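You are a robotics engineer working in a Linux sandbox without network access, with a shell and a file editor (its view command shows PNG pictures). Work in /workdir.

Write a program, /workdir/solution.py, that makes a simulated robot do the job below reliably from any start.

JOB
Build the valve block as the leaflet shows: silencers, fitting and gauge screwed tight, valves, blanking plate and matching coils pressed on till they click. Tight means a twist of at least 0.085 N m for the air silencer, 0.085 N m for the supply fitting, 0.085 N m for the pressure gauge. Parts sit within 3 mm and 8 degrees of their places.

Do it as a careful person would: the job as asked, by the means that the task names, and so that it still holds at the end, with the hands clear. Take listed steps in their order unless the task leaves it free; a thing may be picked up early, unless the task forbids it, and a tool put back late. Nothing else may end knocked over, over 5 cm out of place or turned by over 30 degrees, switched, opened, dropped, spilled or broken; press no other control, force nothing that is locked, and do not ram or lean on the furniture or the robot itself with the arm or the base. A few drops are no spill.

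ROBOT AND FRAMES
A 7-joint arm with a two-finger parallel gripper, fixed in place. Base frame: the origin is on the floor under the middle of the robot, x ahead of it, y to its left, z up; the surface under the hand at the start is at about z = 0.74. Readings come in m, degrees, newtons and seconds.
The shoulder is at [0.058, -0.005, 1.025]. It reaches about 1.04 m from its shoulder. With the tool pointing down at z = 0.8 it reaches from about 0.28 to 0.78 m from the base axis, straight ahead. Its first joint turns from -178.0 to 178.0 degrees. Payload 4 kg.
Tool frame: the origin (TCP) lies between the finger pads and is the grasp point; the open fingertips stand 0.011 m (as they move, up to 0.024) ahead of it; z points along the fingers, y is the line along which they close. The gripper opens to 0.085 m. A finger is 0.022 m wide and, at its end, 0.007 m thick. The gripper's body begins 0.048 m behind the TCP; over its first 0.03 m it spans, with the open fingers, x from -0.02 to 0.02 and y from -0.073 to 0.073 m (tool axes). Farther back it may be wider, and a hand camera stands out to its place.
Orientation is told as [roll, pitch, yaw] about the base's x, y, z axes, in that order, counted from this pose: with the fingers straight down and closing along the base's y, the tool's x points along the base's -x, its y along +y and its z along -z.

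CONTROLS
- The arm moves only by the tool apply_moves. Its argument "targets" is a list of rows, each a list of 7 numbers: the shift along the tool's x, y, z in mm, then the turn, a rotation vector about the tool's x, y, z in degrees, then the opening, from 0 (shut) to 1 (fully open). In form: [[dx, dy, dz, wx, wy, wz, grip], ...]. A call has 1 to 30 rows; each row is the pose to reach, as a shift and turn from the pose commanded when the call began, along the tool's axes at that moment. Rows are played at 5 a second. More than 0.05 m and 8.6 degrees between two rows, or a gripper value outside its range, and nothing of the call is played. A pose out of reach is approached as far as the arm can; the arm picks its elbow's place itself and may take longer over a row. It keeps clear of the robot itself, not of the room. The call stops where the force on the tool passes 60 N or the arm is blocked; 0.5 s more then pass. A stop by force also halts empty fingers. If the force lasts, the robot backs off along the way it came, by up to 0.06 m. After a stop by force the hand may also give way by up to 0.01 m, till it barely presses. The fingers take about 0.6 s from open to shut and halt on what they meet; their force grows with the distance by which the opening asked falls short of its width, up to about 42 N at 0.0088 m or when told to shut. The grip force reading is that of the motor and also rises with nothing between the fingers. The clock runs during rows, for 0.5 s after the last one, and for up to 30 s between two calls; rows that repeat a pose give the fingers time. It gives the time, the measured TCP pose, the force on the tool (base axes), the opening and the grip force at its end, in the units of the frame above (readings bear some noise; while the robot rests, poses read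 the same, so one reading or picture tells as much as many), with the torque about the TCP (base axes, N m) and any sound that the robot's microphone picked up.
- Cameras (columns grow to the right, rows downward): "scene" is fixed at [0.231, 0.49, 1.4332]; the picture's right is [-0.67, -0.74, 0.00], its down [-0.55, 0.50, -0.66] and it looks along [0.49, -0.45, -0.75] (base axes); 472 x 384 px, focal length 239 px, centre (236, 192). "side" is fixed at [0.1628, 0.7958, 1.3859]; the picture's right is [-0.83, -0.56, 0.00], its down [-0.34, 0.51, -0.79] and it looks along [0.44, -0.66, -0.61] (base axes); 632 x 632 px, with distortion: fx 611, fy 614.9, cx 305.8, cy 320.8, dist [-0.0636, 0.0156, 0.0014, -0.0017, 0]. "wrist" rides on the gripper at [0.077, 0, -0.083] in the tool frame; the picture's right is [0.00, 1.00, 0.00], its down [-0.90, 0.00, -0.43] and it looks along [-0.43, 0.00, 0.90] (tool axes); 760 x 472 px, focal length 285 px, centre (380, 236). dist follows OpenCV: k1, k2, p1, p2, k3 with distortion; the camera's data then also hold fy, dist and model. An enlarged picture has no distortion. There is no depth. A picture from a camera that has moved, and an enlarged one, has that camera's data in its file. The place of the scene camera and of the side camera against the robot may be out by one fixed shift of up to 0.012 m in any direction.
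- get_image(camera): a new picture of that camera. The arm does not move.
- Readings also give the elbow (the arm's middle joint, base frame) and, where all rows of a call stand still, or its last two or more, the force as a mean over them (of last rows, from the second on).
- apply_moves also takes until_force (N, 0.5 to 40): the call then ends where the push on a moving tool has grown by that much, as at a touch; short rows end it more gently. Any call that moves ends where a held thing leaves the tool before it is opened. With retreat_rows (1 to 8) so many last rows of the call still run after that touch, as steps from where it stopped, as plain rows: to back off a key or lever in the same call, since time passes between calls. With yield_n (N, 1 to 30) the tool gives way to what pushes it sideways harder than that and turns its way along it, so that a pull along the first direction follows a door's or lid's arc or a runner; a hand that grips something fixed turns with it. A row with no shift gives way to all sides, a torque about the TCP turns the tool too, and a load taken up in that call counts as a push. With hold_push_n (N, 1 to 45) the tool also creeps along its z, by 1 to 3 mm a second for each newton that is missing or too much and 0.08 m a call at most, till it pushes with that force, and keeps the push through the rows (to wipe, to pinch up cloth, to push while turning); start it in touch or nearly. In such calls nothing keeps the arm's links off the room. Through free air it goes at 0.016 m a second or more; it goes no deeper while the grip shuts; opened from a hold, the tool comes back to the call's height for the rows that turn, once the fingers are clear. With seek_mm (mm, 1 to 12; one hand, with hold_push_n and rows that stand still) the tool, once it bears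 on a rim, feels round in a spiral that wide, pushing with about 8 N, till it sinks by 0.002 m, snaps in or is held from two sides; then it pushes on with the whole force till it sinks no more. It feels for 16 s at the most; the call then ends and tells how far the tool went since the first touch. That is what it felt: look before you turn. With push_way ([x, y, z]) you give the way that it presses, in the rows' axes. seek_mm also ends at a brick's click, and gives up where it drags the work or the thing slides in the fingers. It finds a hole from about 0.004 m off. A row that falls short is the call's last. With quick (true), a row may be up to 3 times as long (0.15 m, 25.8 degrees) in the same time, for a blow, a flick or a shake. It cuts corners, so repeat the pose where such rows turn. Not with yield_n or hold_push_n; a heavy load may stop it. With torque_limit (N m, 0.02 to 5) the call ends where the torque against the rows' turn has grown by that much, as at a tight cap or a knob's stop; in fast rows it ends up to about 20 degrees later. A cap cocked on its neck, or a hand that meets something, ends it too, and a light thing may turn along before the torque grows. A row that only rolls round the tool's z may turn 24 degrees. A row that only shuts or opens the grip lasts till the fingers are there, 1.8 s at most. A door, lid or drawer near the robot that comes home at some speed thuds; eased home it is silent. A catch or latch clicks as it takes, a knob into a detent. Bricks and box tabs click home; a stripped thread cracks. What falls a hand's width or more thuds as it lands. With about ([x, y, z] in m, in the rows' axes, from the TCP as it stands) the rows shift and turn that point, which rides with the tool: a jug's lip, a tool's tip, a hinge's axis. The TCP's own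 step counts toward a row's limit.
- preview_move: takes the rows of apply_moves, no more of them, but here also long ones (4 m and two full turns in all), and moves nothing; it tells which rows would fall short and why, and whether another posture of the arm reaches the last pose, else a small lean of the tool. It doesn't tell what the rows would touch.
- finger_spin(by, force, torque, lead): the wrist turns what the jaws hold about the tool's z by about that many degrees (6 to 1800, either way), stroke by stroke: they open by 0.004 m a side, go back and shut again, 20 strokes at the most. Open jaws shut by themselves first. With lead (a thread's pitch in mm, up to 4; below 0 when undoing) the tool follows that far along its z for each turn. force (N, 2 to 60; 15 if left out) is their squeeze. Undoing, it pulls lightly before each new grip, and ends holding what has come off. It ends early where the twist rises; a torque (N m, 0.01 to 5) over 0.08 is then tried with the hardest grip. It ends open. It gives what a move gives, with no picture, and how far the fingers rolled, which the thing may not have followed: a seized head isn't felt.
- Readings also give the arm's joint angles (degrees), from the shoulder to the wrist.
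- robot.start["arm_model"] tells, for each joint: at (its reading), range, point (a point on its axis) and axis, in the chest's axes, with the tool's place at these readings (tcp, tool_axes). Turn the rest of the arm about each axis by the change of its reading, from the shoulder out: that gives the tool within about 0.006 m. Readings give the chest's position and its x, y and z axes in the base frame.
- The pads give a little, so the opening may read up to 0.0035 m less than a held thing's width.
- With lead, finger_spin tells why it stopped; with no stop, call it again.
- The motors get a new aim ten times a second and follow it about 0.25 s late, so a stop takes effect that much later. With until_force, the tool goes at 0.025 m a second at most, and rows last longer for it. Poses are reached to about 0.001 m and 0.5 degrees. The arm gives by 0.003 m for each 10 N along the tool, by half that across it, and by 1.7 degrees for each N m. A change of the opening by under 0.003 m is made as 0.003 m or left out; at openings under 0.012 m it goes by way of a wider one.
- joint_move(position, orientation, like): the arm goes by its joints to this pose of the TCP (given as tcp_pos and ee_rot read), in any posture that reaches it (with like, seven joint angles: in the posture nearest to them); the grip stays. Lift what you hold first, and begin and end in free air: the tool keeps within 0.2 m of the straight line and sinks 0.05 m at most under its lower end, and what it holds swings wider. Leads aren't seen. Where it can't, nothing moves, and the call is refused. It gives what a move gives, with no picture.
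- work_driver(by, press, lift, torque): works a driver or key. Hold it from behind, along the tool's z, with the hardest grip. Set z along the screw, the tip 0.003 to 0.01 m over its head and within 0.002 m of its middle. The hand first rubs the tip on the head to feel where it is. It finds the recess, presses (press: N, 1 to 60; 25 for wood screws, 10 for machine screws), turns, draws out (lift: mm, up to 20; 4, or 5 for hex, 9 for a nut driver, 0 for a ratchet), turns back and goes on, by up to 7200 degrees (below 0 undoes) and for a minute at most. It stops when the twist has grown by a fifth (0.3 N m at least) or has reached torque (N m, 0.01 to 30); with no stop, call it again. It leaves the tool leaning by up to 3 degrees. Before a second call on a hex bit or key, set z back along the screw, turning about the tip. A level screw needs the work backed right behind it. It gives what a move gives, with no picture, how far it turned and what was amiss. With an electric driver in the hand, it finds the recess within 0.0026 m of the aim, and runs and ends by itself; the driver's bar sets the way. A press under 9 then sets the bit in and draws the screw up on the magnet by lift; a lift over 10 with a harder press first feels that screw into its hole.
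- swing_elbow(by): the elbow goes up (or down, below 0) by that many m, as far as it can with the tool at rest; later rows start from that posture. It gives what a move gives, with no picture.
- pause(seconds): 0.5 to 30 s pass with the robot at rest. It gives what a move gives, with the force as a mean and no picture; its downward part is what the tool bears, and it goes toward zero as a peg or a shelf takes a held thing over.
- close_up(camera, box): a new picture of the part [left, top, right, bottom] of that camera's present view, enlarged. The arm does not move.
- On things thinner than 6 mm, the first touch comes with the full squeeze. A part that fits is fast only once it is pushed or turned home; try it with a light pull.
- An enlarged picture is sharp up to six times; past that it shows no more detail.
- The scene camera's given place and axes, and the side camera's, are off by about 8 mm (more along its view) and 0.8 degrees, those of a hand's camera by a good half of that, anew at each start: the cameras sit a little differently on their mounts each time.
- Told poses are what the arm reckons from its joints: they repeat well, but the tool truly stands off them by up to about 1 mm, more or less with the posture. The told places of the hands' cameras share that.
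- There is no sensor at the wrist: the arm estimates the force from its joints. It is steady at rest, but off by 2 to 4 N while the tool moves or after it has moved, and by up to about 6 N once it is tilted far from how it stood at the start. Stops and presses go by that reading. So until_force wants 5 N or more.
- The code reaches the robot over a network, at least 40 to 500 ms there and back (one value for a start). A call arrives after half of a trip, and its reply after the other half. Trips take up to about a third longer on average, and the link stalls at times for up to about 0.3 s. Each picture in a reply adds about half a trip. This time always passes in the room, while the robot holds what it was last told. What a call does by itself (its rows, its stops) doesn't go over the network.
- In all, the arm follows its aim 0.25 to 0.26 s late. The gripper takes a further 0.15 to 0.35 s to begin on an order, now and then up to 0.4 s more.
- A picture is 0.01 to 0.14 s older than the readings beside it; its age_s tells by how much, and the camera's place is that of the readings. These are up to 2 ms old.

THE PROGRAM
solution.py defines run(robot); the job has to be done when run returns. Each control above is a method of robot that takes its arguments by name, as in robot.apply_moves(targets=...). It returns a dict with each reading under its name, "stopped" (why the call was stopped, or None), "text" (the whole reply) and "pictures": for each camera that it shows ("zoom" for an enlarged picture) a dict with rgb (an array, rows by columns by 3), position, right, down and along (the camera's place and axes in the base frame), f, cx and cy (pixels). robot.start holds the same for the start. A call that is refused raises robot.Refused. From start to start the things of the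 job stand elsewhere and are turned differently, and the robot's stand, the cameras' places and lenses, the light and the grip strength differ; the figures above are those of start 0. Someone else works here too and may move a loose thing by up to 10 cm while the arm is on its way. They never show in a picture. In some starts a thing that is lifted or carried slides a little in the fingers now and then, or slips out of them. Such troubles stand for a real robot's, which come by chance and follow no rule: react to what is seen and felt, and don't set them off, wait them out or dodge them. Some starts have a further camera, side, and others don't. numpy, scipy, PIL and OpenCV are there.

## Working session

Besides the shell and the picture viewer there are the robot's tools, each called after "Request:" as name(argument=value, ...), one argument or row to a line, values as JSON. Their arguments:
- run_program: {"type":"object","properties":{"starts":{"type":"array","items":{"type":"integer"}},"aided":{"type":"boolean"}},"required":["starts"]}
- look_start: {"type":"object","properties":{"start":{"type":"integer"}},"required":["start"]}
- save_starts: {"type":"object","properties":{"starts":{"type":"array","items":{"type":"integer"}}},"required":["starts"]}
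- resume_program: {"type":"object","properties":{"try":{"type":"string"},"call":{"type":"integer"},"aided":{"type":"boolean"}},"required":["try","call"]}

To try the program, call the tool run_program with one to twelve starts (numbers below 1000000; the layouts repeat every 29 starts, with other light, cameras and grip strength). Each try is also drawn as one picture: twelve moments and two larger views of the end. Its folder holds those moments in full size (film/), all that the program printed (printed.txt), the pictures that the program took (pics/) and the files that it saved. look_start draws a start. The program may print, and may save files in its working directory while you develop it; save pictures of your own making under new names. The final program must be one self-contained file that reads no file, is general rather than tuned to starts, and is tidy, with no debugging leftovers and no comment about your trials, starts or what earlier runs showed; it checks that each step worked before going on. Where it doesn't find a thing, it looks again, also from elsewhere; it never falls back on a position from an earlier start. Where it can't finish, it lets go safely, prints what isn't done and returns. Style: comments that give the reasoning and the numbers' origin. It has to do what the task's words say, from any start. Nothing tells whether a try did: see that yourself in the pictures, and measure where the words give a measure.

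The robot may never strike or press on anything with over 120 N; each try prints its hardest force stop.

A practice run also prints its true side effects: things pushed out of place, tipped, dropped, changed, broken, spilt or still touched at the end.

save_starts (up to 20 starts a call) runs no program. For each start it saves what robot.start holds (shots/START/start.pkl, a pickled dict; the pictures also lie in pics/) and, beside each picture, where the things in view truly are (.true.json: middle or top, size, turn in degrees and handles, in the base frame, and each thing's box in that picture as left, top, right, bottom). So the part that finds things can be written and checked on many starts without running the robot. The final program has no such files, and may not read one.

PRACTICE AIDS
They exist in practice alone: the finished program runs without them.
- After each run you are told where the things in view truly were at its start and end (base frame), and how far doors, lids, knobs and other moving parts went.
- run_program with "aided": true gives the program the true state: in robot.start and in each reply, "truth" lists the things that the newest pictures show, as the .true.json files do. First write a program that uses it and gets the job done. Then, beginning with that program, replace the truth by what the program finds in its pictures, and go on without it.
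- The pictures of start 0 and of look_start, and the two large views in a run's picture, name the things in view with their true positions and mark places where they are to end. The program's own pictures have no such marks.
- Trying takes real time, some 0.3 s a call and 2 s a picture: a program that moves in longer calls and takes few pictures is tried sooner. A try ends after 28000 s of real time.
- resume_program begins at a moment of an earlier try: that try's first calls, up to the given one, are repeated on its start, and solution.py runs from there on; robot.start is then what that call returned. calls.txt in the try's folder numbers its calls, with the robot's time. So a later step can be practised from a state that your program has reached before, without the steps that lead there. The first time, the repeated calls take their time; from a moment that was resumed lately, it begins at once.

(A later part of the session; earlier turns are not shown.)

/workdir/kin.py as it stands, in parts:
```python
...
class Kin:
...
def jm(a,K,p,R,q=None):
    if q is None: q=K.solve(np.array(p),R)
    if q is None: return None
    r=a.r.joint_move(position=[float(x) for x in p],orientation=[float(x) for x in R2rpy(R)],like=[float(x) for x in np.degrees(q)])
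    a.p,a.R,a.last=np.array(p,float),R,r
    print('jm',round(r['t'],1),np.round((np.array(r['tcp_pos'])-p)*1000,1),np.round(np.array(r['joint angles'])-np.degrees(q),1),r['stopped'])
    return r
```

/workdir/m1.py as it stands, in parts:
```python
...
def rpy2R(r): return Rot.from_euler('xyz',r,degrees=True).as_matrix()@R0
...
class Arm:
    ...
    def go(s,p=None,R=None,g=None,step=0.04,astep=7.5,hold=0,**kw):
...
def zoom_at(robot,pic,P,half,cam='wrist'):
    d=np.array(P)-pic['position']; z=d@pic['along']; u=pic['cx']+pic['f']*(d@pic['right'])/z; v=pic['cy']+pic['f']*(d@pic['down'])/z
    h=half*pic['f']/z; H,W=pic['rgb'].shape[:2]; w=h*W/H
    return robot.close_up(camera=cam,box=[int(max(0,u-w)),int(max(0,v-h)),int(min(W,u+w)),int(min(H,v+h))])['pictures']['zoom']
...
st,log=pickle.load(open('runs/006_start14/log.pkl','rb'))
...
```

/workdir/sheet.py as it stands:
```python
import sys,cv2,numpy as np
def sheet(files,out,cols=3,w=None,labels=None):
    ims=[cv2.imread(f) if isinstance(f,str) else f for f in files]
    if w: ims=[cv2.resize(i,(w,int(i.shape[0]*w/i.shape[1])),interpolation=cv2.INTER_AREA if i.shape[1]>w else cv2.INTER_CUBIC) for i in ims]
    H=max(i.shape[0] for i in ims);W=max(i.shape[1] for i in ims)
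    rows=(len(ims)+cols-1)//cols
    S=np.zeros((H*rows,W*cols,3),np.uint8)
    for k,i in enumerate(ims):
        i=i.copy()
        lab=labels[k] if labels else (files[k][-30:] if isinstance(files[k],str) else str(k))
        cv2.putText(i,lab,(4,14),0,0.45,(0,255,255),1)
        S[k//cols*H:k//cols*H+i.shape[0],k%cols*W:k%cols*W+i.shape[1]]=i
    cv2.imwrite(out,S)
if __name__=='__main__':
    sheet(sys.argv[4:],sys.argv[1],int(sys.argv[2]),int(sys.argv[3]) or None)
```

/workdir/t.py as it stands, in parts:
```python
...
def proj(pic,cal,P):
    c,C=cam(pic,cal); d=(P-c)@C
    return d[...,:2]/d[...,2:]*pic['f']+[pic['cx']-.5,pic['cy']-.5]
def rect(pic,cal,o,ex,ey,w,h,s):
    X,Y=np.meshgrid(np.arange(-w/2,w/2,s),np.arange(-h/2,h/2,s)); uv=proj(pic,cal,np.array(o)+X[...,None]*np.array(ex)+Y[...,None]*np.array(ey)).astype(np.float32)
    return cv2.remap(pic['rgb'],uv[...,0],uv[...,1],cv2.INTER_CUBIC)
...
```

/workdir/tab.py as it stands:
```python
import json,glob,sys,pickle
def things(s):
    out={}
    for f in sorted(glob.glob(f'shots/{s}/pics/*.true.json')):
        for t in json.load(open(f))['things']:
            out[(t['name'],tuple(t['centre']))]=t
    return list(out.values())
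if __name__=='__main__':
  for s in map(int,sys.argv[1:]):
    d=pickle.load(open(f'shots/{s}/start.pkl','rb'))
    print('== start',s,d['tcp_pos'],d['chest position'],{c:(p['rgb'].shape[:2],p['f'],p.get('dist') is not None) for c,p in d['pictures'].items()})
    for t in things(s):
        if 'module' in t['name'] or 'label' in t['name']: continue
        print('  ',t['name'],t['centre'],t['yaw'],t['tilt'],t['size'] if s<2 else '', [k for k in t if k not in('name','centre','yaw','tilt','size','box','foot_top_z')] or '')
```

View /workdir/v/a.png

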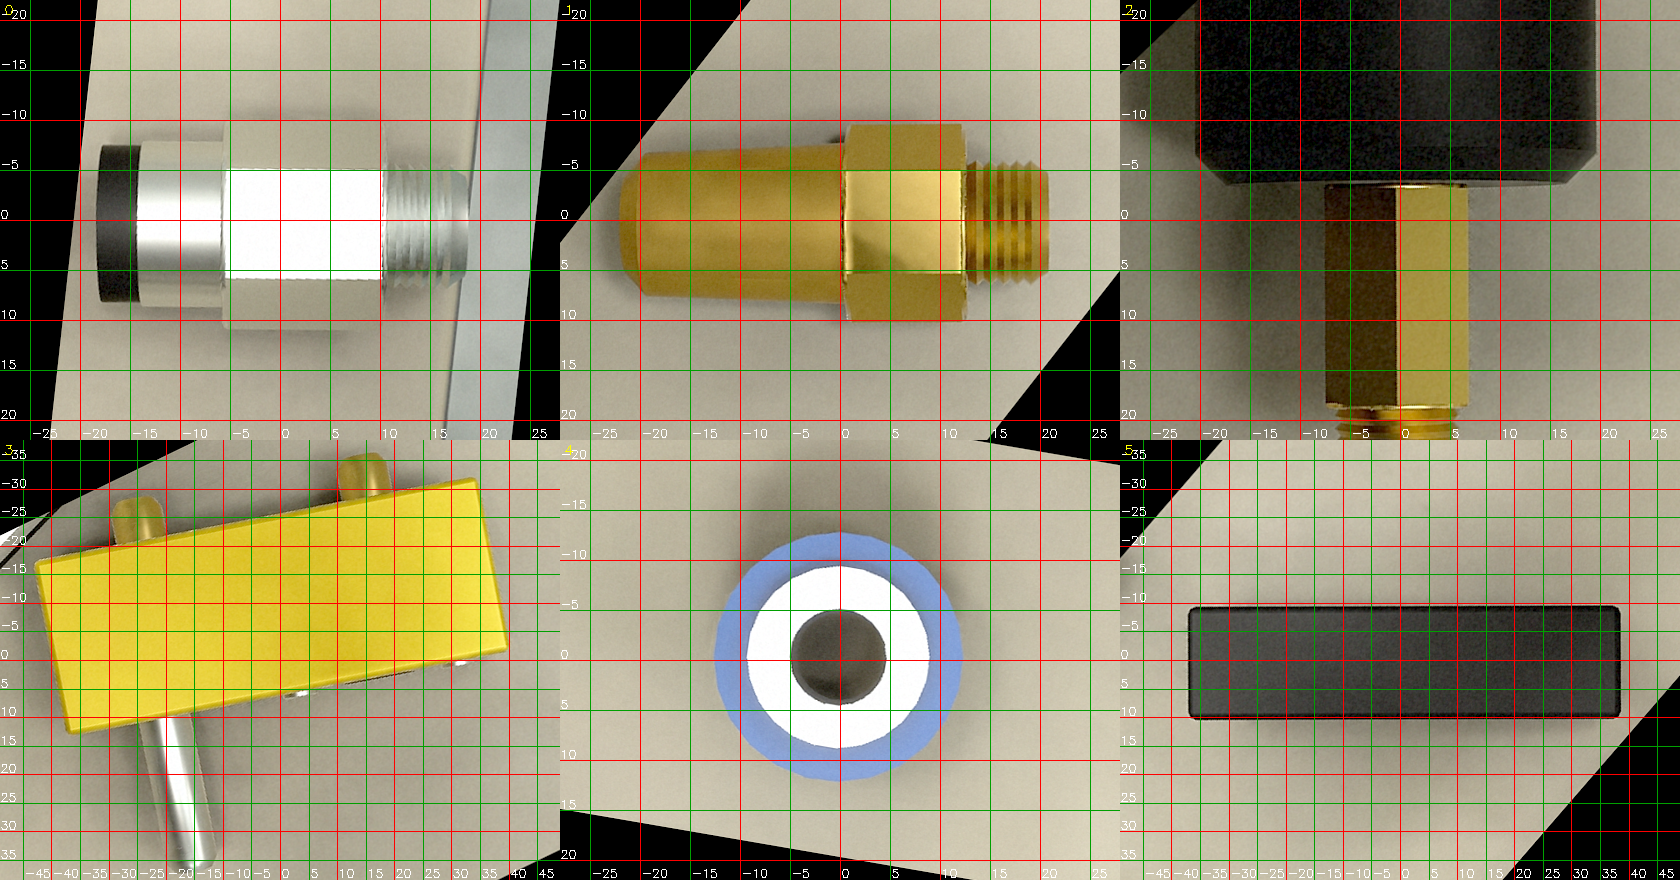

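```bash
cd /workdir
cat > ex3.py <<'E'
def run(robot):
    a=Arm(robot); K=Kin(robot.start); log=[]
    S=robot.start['pictures']['side']; c=S['position']; print(c)
    def shot(name,cam,P,half):
        pic=robot.start['pictures'][cam] if cam!='wrist' else robot.get_image(camera=cam)['pictures'][cam]
        log.append(dict(name=name,r=a.last,pic=pic,zoom=zoom_at(robot,pic,P,half,cam)))
    P=np.array([0.42,0.12,1.0])
    for mode in 'yx':
      for sg in (1,-1):
        d=c-(P+[0,0,.08]); d/=np.linalg.norm(d); z=np.array([0,0,-1.]); z-=d*(z@d); z/=np.linalg.norm(z)
        R=np.c_[np.cross(sg*d,z),sg*d,z] if mode=='y' else np.c_[sg*d,np.cross(z,sg*d),z]
        try:
            if jm(a,K,P,R) is None: continue
        except robot.Refused as e: print(e); continue
        for g in ((1,.24) if mode=='x' else (1,)):
            a.go(g=g,hold=5); shot(mode,'side',P-z*.08,.13)
        a.go(g=1,hold=4)
    jm(a,K,[0.6,0.5,0.85],rpy2R([0,0,120]))
    for g in (1,.75,.5,.25,0):
        a.go(g=g,hold=5); print(a.last['gripper_width'],a.last['grip_force'])
        pic=robot.get_image(camera='wrist')['pictures']['wrist']
        log.append(dict(name='f',r=a.last,pic=pic,zoom=robot.close_up(camera='wrist',box=[200,240,560,464])['pictures']['zoom']))
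    a.go([0.6,0.5,0.775],hold=2)
    for k in range(2):
        r=a.go([0.6,0.5,0.755],until_force=6); print(r['text']); 
        r=robot.pause(seconds=1); print(r['text']); 
        print(robot.get_image(camera='wrist')['pictures']['wrist']['position'])
        r=robot.apply_moves(targets=[[0,0,-10,0,0,0,0]]*2); print(r['text']); a.p=np.array(r['tcp_pos'])
    pickle.dump((robot.start,log),open('log.pkl','wb'))
E
cat base.py kin.py ex3.py > solution.py
```

```text
(no output)
```

Request:
run_program(
  starts=[14,26],
)

```text
start 14: the program ran to its end; ended at 87 s after 44 calls; force stops 0; side effects: none; picture: runs/007_start14/film.png
truly, at the start (base frame, m): valve manifold middle [0.586, 0.02, 0.756], turned -90.0 degrees; air silencer middle [0.47, 0.154, 0.748], turned 146.0 degrees; air silencer middle [0.423, 0.273, 0.748], turned 148.0 degrees; supply fitting middle [0.392, -0.001, 0.749], turned 96.0 degrees; pressure gauge middle [0.67, 0.31, 0.76], turned 161.0 degrees; blue valve middle [0.469, -0.41, 0.75], turned 119.0 degrees; red valve middle [0.69, -0.359, 0.75], turned 176.0 degrees; yellow valve middle [0.49, -0.179, 0.75], turned 134.0 degrees; blanking plate middle [0.463, 0.035, 0.752], turned -45.0 degrees; blue solenoid coil middle [0.428, -0.089, 0.753], turned -62.0 degrees; red solenoid coil middle [0.445, -0.324, 0.753], turned -32.0 degrees; yellow solenoid coil middle [0.494, -0.314, 0.753], turned -110.0 degrees; fitting holder middle [0.543, 0.26, 0.747], turned -90.0 degrees; valve block leaflet middle [0.761, 0.048, 0.873], turned -88.0 degrees
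truly, at the end (base frame, m): valve manifold middle [0.586, 0.02, 0.756], turned -90.0 degrees; air silencer middle [0.47, 0.154, 0.748], turned 146.0 degrees; air silencer middle [0.423, 0.273, 0.748], turned 148.0 degrees; supply fitting middle [0.392, -0.001, 0.749], turned 96.0 degrees; pressure gauge middle [0.67, 0.31, 0.76], turned 161.0 degrees; blue valve middle [0.469, -0.41, 0.75], turned 119.0 degrees; red valve middle [0.69, -0.359, 0.75], turned 176.0 degrees; yellow valve middle [0.49, -0.179, 0.75], turned 134.0 degrees; blanking plate middle [0.463, 0.035, 0.752], turned -45.0 degrees; blue solenoid coil middle [0.428, -0.089, 0.753], turned -62.0 degrees; red solenoid coil middle [0.445, -0.324, 0.753], turned -32.0 degrees; yellow solenoid coil middle [0.494, -0.314, 0.753], turned -110.0 degrees; fitting holder middle [0.543, 0.26, 0.747], turned -90.0 degrees; valve block leaflet middle [0.761, 0.048, 0.873], turned -88.0 degrees
 40.1, 3.5, 115.6, 32.5]
elbow: [0.3289, 0.274, 1.1971]
joints allow a turn about the tool's z of: [220.0, -150.0]
chest position: [0.0, 0.0, 1.025]
chest axes: [[1.0, 0.0, 0.0], [0.0, 1.0, 0.0], [0.0, 0.0, 1.0]]
t: 83.0
tcp_pos: [0.4819, 0.2514, 0.9031]
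ee_rot: [0.0, -44.8, -117.2]
force: [-0.3, 0.4, 1.1]
mean force: [-0.36, 0.38, 0.94]
moment: [0.25, -0.06, 0.16]
gripper_width: 0.0
grip_force: 27.0
joint angles: [46.4, 65.5, 20.8, 40.1, 3.5, 115.6, 32.5]
elbow: [0.3289, 0.274, 1.1971]
chest position: [0.0, 0.0, 1.025]
chest axes: [[1.0, 0.0, 0.0], [0.0, 1.0, 0.0], [0.0, 0.0, 1.0]]
[0.5335 0.3517 0.9063]
t: 84.1
tcp_pos: [0.4848, 0.2567, 0.9096]
ee_rot: [-0.1, -44.7, -117.1]
force: [0.1, -0.4, 0.4]
moment: [0.29, 0.02, 0.09]
gripper_width: 0.0
grip_force: 26.7
joint angles: [47.4, 66.5, 25.5, 37.2, 0.2, 117.7, 34.6]
elbow: [0.326, 0.281, 1.1901]
joints allow a turn about the tool's z of: [210.0, -140.0]
chest position: [0.0, 0.0, 1.025]
chest axes: [[1.0, 0.0, 0.0], [0.0, 1.0, 0.0], [0.0, 0.0, 1.0]]
t: 85.0
tcp_pos: [0.4867, 0.2598, 0.9101]
ee_rot: [0.8, -44.2, -117.7]
force: [0.2, -1.5, 0.4]
moment: [0.39, 0.07, 0.05]
gripper_width: 0.0
grip_force: 26.3
joint angles: [48.8, 67.1, 30.5, 36.7, -3.2, 117.7, 36.0]
elbow: [0.321, 0.2881, 1.1859]
out of reach, approached as far as the arm can: row 1 (row 1: joint 6 at its end (1 is at the shoulder); short by 0.036 m and 1.0 degrees)
joints allow a turn about the tool's z of: [210.0, -140.0]
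chest position: [0.0, 0.0, 1.025]
chest axes: [[1.0, 0.0, 0.0], [0.0, 1.0, 0.0], [0.0, 0.0, 1.0]]
t: 86.5
tcp_pos: [0.4867, 0.2597, 0.9101]
ee_rot: [0.8, -44.2, -117.7]
force: [0.1, -1.6, 0.3]
mean force: [0.15, -1.52, 0.36]
moment: [0.39, 0.06, 0.06]
gripper_width: 0.0
grip_force: 26.1
joint angles: [48.8, 67.0, 30.4, 36.7, -3.2, 117.7, 36.0]
elbow: [0.321, 0.2881, 1.1859]
chest position: [0.0, 0.0, 1.025]
chest axes: [[1.0, 0.0, 0.0], [0.0, 1.0, 0.0], [0.0, 0.0, 1.0]]
[0.538  0.3604 0.9145]
t: 87.4
tcp_pos: [0.488, 0.2614, 0.9124]
ee_rot: [0.9, -43.7, -117.2]
force: [0.0, -1.1, 0.6]
moment: [0.3, 0.02, 0.07]
gripper_width: 0.0
grip_force: 26.5
joint angles: [49.0, 66.7, 30.4, 36.7, -3.1, 117.4, 36.2]
elbow: [0.3188, 0.288, 1.1891]
out of reach, approached as far as the arm can: row 1 (row 1: joint 6 at its end (1 is at the shoulder); short by 0.007 m and 0.0 degrees)
joints allow a turn about the tool's z of: [210.0, -140.0]
chest position: [0.0, 0.0, 1.025]
chest axes: [[1.0, 0.0, 0.0], [0.0, 1.0, 0.0], [0.0, 0.0, 1.0]]

start 26: the program ran to its end; ended at 85 s after 44 calls; force stops 0; side effects: none; picture: runs/007_start26/film.png
truly, at the start (base frame, m): valve manifold middle [0.636, 0.12, 0.756], turned -90.0 degrees; air silencer middle [0.694, 0.382, 0.748], turned 5.0 degrees; air silencer middle [0.621, 0.48, 0.748], turned -154.0 degrees; supply fitting middle [0.659, 0.282, 0.749], turned 170.0 degrees; pressure gauge middle [0.538, 0.251, 0.76], turned -47.0 degrees; blue valve middle [0.51, -0.029, 0.75], turned 107.0 degrees; red valve middle [0.508, -0.322, 0.75], turned 55.0 degrees; yellow valve middle [0.508, 0.122, 0.75], turned -157.0 degrees; blanking plate middle [0.757, -0.167, 0.752], turned 7.0 degrees; blue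 solenoid coil middle [0.673, -0.283, 0.753], turned 33.0 degrees; red solenoid coil middle [0.514, -0.191, 0.753], turned 146.0 degrees; yellow solenoid coil middle [0.508, -0.125, 0.753], turned -120.0 degrees; valve holder middle [0.628, -0.145, 0.747], turned -90.0 degrees
truly, at the end (base frame, m): valve manifold middle [0.636, 0.12, 0.756], turned -90.0 degrees; air silencer middle [0.694, 0.382, 0.748], turned 5.0 degrees; air silencer middle [0.622, 0.479, 0.748], turned -154.0 degrees; supply fitting middle [0.659, 0.282, 0.749], turned 170.0 degrees; pressure gauge middle [0.538, 0.251, 0.76], turned -47.0 degrees; blue valve middle [0.51, -0.029, 0.75], turned 107.0 degrees; red valve middle [0.508, -0.322, 0.75], turned 55.0 degrees; yellow valve middle [0.508, 0.122, 0.75], turned -157.0 degrees; blanking plate middle [0.757, -0.167, 0.752], turned 7.0 degrees; blue solenoid coil middle [0.673, -0.283, 0.753], turned 33.0 degrees; red solenoid coil middle [0.514, -0.191, 0.753], turned 146.0 degrees; yellow solenoid coil middle [0.508, -0.125, 0.753], turned -120.0 degrees; fitting holder middle [0.593, 0.36, 0.747], turned -90.0 degrees; valve block leaflet middle [0.817, 0.12, 0.873], turned -90.0 degrees
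low a turn about the tool's z of: [100.0, -260.0]
chest position: [-0.0001, 0.0, 1.0246]
chest axes: [[1.0, 0.0, 0.0], [0.0, 1.0, 0.0], [0.0, 0.0, 1.0]]
stopped in row 1: the force on the tool changed by as much as was asked; the commanded pose now lies on the row's line, as far along as the tool got
t: 77.8
tcp_pos: [0.6002, 0.5, 0.7644]
ee_rot: [0.0, -47.3, 113.3]
force: [-1.1, 0.9, 2.4]
mean force: [-1.18, 0.78, 2.47]
moment: [-0.24, -0.76, -0.27]
gripper_width: 0.0
grip_force: 31.4
joint angles: [23.9, 78.1, -2.9, 38.0, -47.8, 70.8, -71.8]
elbow: [0.439, 0.1619, 1.1119]
chest position: [-0.0001, 0.0, 1.0246]
chest axes: [[1.0, 0.0, 0.0], [0.0, 1.0, 0.0], [0.0, 0.0, 1.0]]
[0.6448 0.3957 0.7627]
t: 79.5
tcp_pos: [0.6025, 0.4934, 0.7709]
ee_rot: [-0.1, -47.2, 113.3]
force: [-0.6, 0.0, -0.7]
moment: [-0.02, -0.59, -0.51]
gripper_width: 0.0
grip_force: 32.0
joint angles: [23.3, 77.3, -2.9, 38.7, -47.7, 71.3, -71.6]
elbow: [0.439, 0.1581, 1.1182]
joints allow a turn about the tool's z of: [100.0, -260.0]
chest position: [-0.0001, 0.0, 1.0246]
chest axes: [[1.0, 0.0, 0.0], [0.0, 1.0, 0.0], [0.0, 0.0, 1.0]]
t: 81.1
tcp_pos: [0.6018, 0.4964, 0.7644]
ee_rot: [0.0, -47.3, 113.3]
force: [-0.8, 0.2, 1.2]
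moment: [-0.03, -0.62, -0.46]
gripper_width: 0.0
grip_force: 32.0
joint angles: [23.5, 78.1, -3.0, 38.0, -47.6, 71.1, -71.6]
elbow: [0.4399, 0.159, 1.1121]
joints allow a turn about the tool's z of: [100.0, -260.0]
chest position: [-0.0001, 0.0, 1.0246]
chest axes: [[1.0, 0.0, 0.0], [0.0, 1.0, 0.0], [0.0, 0.0, 1.0]]
stopped in row 1: the force on the tool changed by as much as was asked; the commanded pose now lies on the row's line, as far along as the tool got
t: 82.9
tcp_pos: [0.602, 0.4963, 0.7644]
ee_rot: [0.0, -47.3, 113.3]
force: [-0.8, 0.1, 1.1]
mean force: [-0.87, 0.12, 1.24]
moment: [-0.03, -0.62, -0.45]
gripper_width: 0.0
grip_force: 31.0
joint angles: [23.5, 78.1, -3.0, 38.0, -47.6, 71.0, -71.6]
elbow: [0.4399, 0.159, 1.1121]
chest position: [-0.0001, 0.0, 1.0246]
chest axes: [[1.0, 0.0, 0.0], [0.0, 1.0, 0.0], [0.0, 0.0, 1.0]]
[0.6465 0.3919 0.7629]
t: 84.8
tcp_pos: [0.6049, 0.489, 0.7705]
ee_rot: [0.0, -47.3, 113.3]
force: [-1.0, 0.1, 0.6]
moment: [-0.11, -0.58, -0.54]
gripper_width: 0.0
grip_force: 31.6
joint angles: [22.9, 77.4, -2.9, 38.4, -47.5, 71.7, -71.5]
elbow: [0.4401, 0.155, 1.1169]
joints allow a turn about the tool's z of: [100.0, -260.0]
chest position: [-0.0001, 0.0, 1.0246]
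chest axes: [[1.0, 0.0, 0.0], [0.0, 1.0, 0.0], [0.0, 0.0, 1.0]]
```

```bash
cd /workdir; ls -lt --time-style=full-iso runs/*/log.pkl runs/*/solution.py | head -4
```

```text
-rw-r--r-- 1 agent agent  20790408 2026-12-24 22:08:40.469205015 +0000 runs/007_start14/log.pkl
-rw-r--r-- 1 agent agent  20790504 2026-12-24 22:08:40.053204997 +0000 runs/007_start26/log.pkl
-rw-r--r-- 1 agent agent      5720 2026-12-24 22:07:24.864473905 +0000 runs/007_start26/solution.py
-rw-r--r-- 1 agent agent      5720 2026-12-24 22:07:23.169289893 +0000 runs/007_start14/solution.py
```

```bash
cd /workdir; cat m1.py | grep -v "^A=" > t.py; cat >> t.py <<'E'
from sheet import sheet
st,log=pickle.load(open('runs/007_start26/log.pkl','rb'))
print([(l['name'],l['r']['gripper_width']) for l in log])
ims=[]
for l in log:
    if l['name']=='f': continue
    R=rpy2R(l['r']['ee_rot']); p=np.array(l['r']['tcp_pos']); ex=R[:,0] if l['name']=='y' else R[:,1]; s=.0005; w=.24;h=.26
    im=(255*(rect(l['zoom'],np.zeros(6),p-R[:,2]*.08,ex,R[:,2],w,h,s)[:,:,::-1]/255.)**.45).astype(np.uint8).copy()
    for k in range(-120,121,20):
        u=int((k/1000+w/2)/s); cv2.line(im,(u,0),(u,999),(0,0,255),1); cv2.putText(im,str(k),(u+1,im.shape[0]-3),0,.35,(0,255,255),1)
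    for k in range(-200,50,20):
        u=int((k/1000+.08+h/2)/s); cv2.line(im,(0,u),(999,u),(0,0,255),1); cv2.putText(im,str(k),(0,u-2),0,.35,(0,255,255),1)
    ims.append(im)
sheet(ims[:4],'v/a.png',4)
E
python3 t.py
```

```text
[('y', 0.0851), ('y', 0.0851), ('x', 0.0851), ('x', 0.02), ('x', 0.0847), ('x', 0.0205), ('f', 0.0851), ('f', 0.0645), ('f', 0.0425), ('f', 0.0211), ('f', 0.0)]
```

View /workdir/v/a.png

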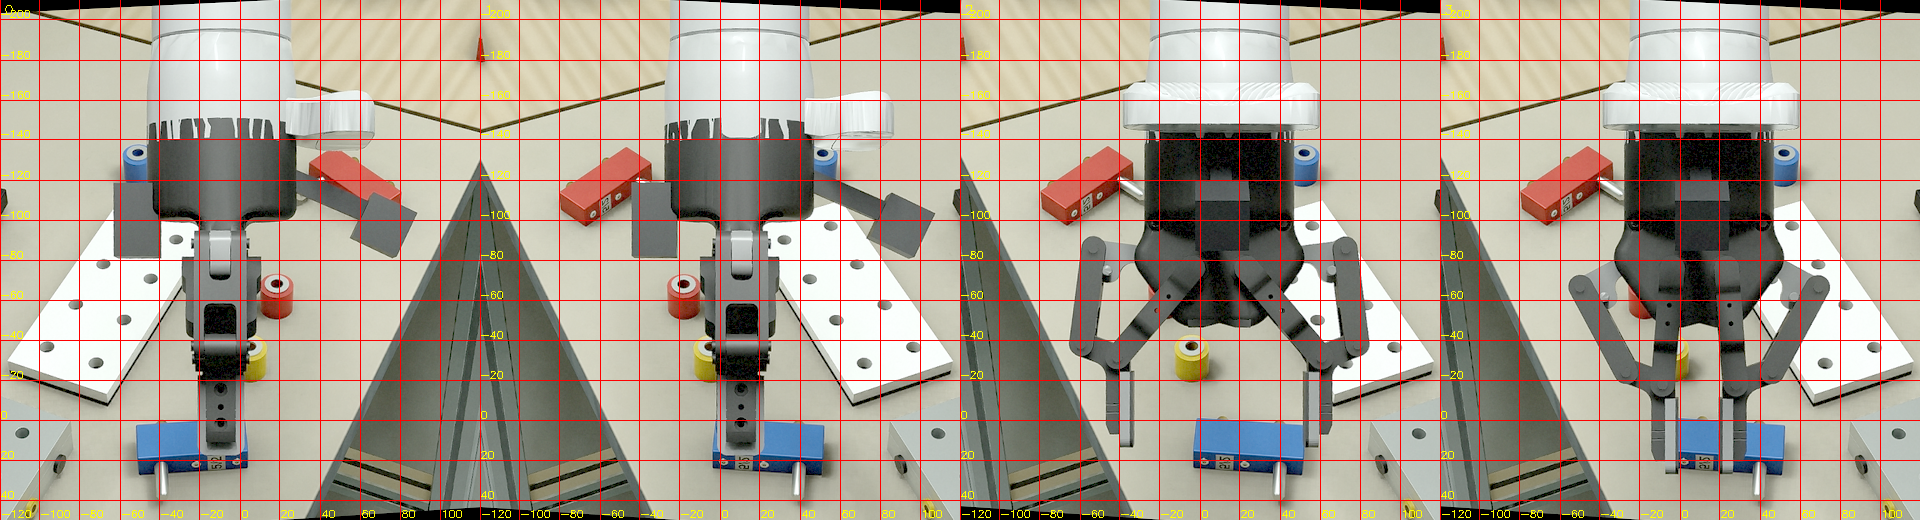

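```bash
cd /workdir
cat m1.py | grep -v "^A=" > t.py; cat >> t.py <<'E'
from sheet import sheet
ims=[]
for run in ('26','14'):
  st,log=pickle.load(open(f'runs/007_start{run}/log.pkl','rb'))
  for l in [l for l in log if l['name']=='f'][::2]:
    R=rpy2R(l['r']['ee_rot']); p=np.array(l['r']['tcp_pos']); w=l['r']['gripper_width']*1000
    tip=11+np.sqrt(57.5**2-(37-(85.4-w)/2)**2)-44
    im=(255*(l['zoom']['rgb'][:,:,::-1]/255.)**.45).astype(np.uint8).copy()
    for s in(-1,1):
      for x in(-11,11):
        for y in (0,7):
          for z in (0,37.5):
            uv=proj(l['zoom'],np.zeros(6),p+R@np.array([x,s*(w/2+y),tip-z])/1000); cv2.circle(im,tuple(int(round(c)) for c in uv),2,(0,0,255),-1)
    ims.append(im)
sheet(ims,'v/a.png',3,630)
E
python3 t.py
```

```text
(no output)
```

View /workdir/v/a.png

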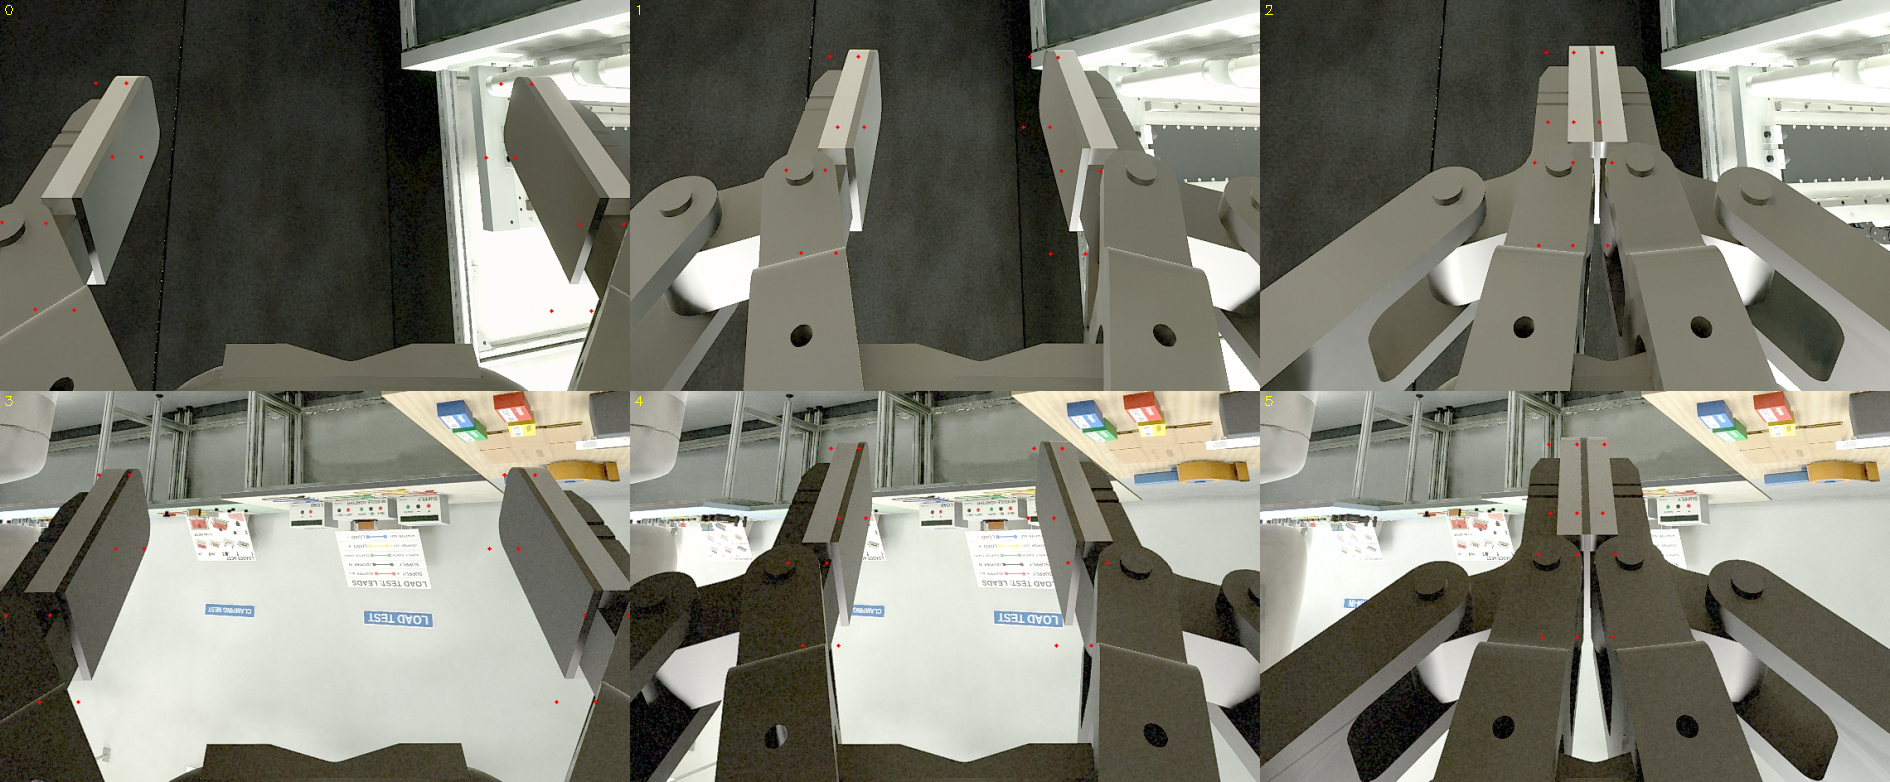

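```bash
cd /workdir; python3 - <<'E'
from tab import things
for s in (6,17,14):
    for t in things(s):
        if 'leaflet' in t['name'] or 'holder' in t['name']: print(s,t)
E
cat m1.py | grep -v "^A=" > t.py; cat >> t.py <<'E'
from sheet import sheet
ims=[]
for s in (2,3,5,9,12,14,17,24,27):
    d=pickle.load(open(f'shots/{s}/start.pkl','rb'))
    im=rect(d['pictures']['scene'],np.zeros(6),[.6,.15,.74],[0,-1,0],[-1,0,0],1.9,1.2,.003)[:,:,::-1].copy()
    im=(255*(im/255.)**.7).astype(np.uint8)
    for y in np.arange(-.8,1.1,.2):
        for x in np.arange(0,1.21,.2): cv2.circle(im,(int((.15-y+.95)/.003),int((.6-x+.6)/.003)),2,(0,0,255) if abs(y)>.01 else (0,255,0),-1)
    ims.append(im)
sheet(ims,'v/a.png',3)
E
python3 t.py
```

```text
6 {'name': 'fitting holder', 'centre': [0.593, 0.36, 0.747], 'size': [0.104, 0.104, 0.015], 'yaw': -90.0, 'tilt': 0, 'foot_top_z': [0.74, 0.755], 'box': [364, 210, 450, 286]}
6 {'name': 'valve block leaflet', 'centre': [0.822, 0.147, 0.873], 'size': [0.42, 0.193, 0.265], 'yaw': -90.0, 'tilt': 0, 'foot_top_z': [0.74, 1.005], 'box': [86, 324, 405, 472]}
17 {'name': 'fitting holder', 'centre': [0.342, 0.356, 0.747], 'size': [0.104, 0.104, 0.015], 'yaw': -45.0, 'tilt': 0, 'foot_top_z': [0.74, 0.755], 'box': [410, 48, 547, 193]}
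17 {'name': 'valve block leaflet', 'centre': [0.71, 0.317, 0.873], 'size': [0.42, 0.193, 0.265], 'yaw': -45.0, 'tilt': 0, 'foot_top_z': [0.74, 1.005], 'box': [297, 248, 610, 472]}
14 {'name': 'fitting holder', 'centre': [0.543, 0.26, 0.747], 'size': [0.104, 0.104, 0.015], 'yaw': -90.0, 'tilt': 0, 'foot_top_z': [0.74, 0.755], 'box': [348, 167, 423, 238]}
14 {'name': 'valve block leaflet', 'centre': [0.761, 0.048, 0.873], 'size': [0.42, 0.193, 0.265], 'yaw': -88.0, 'tilt': 0, 'foot_top_z': [0.74, 1.005], 'box': [58, 269, 387, 472]}
```

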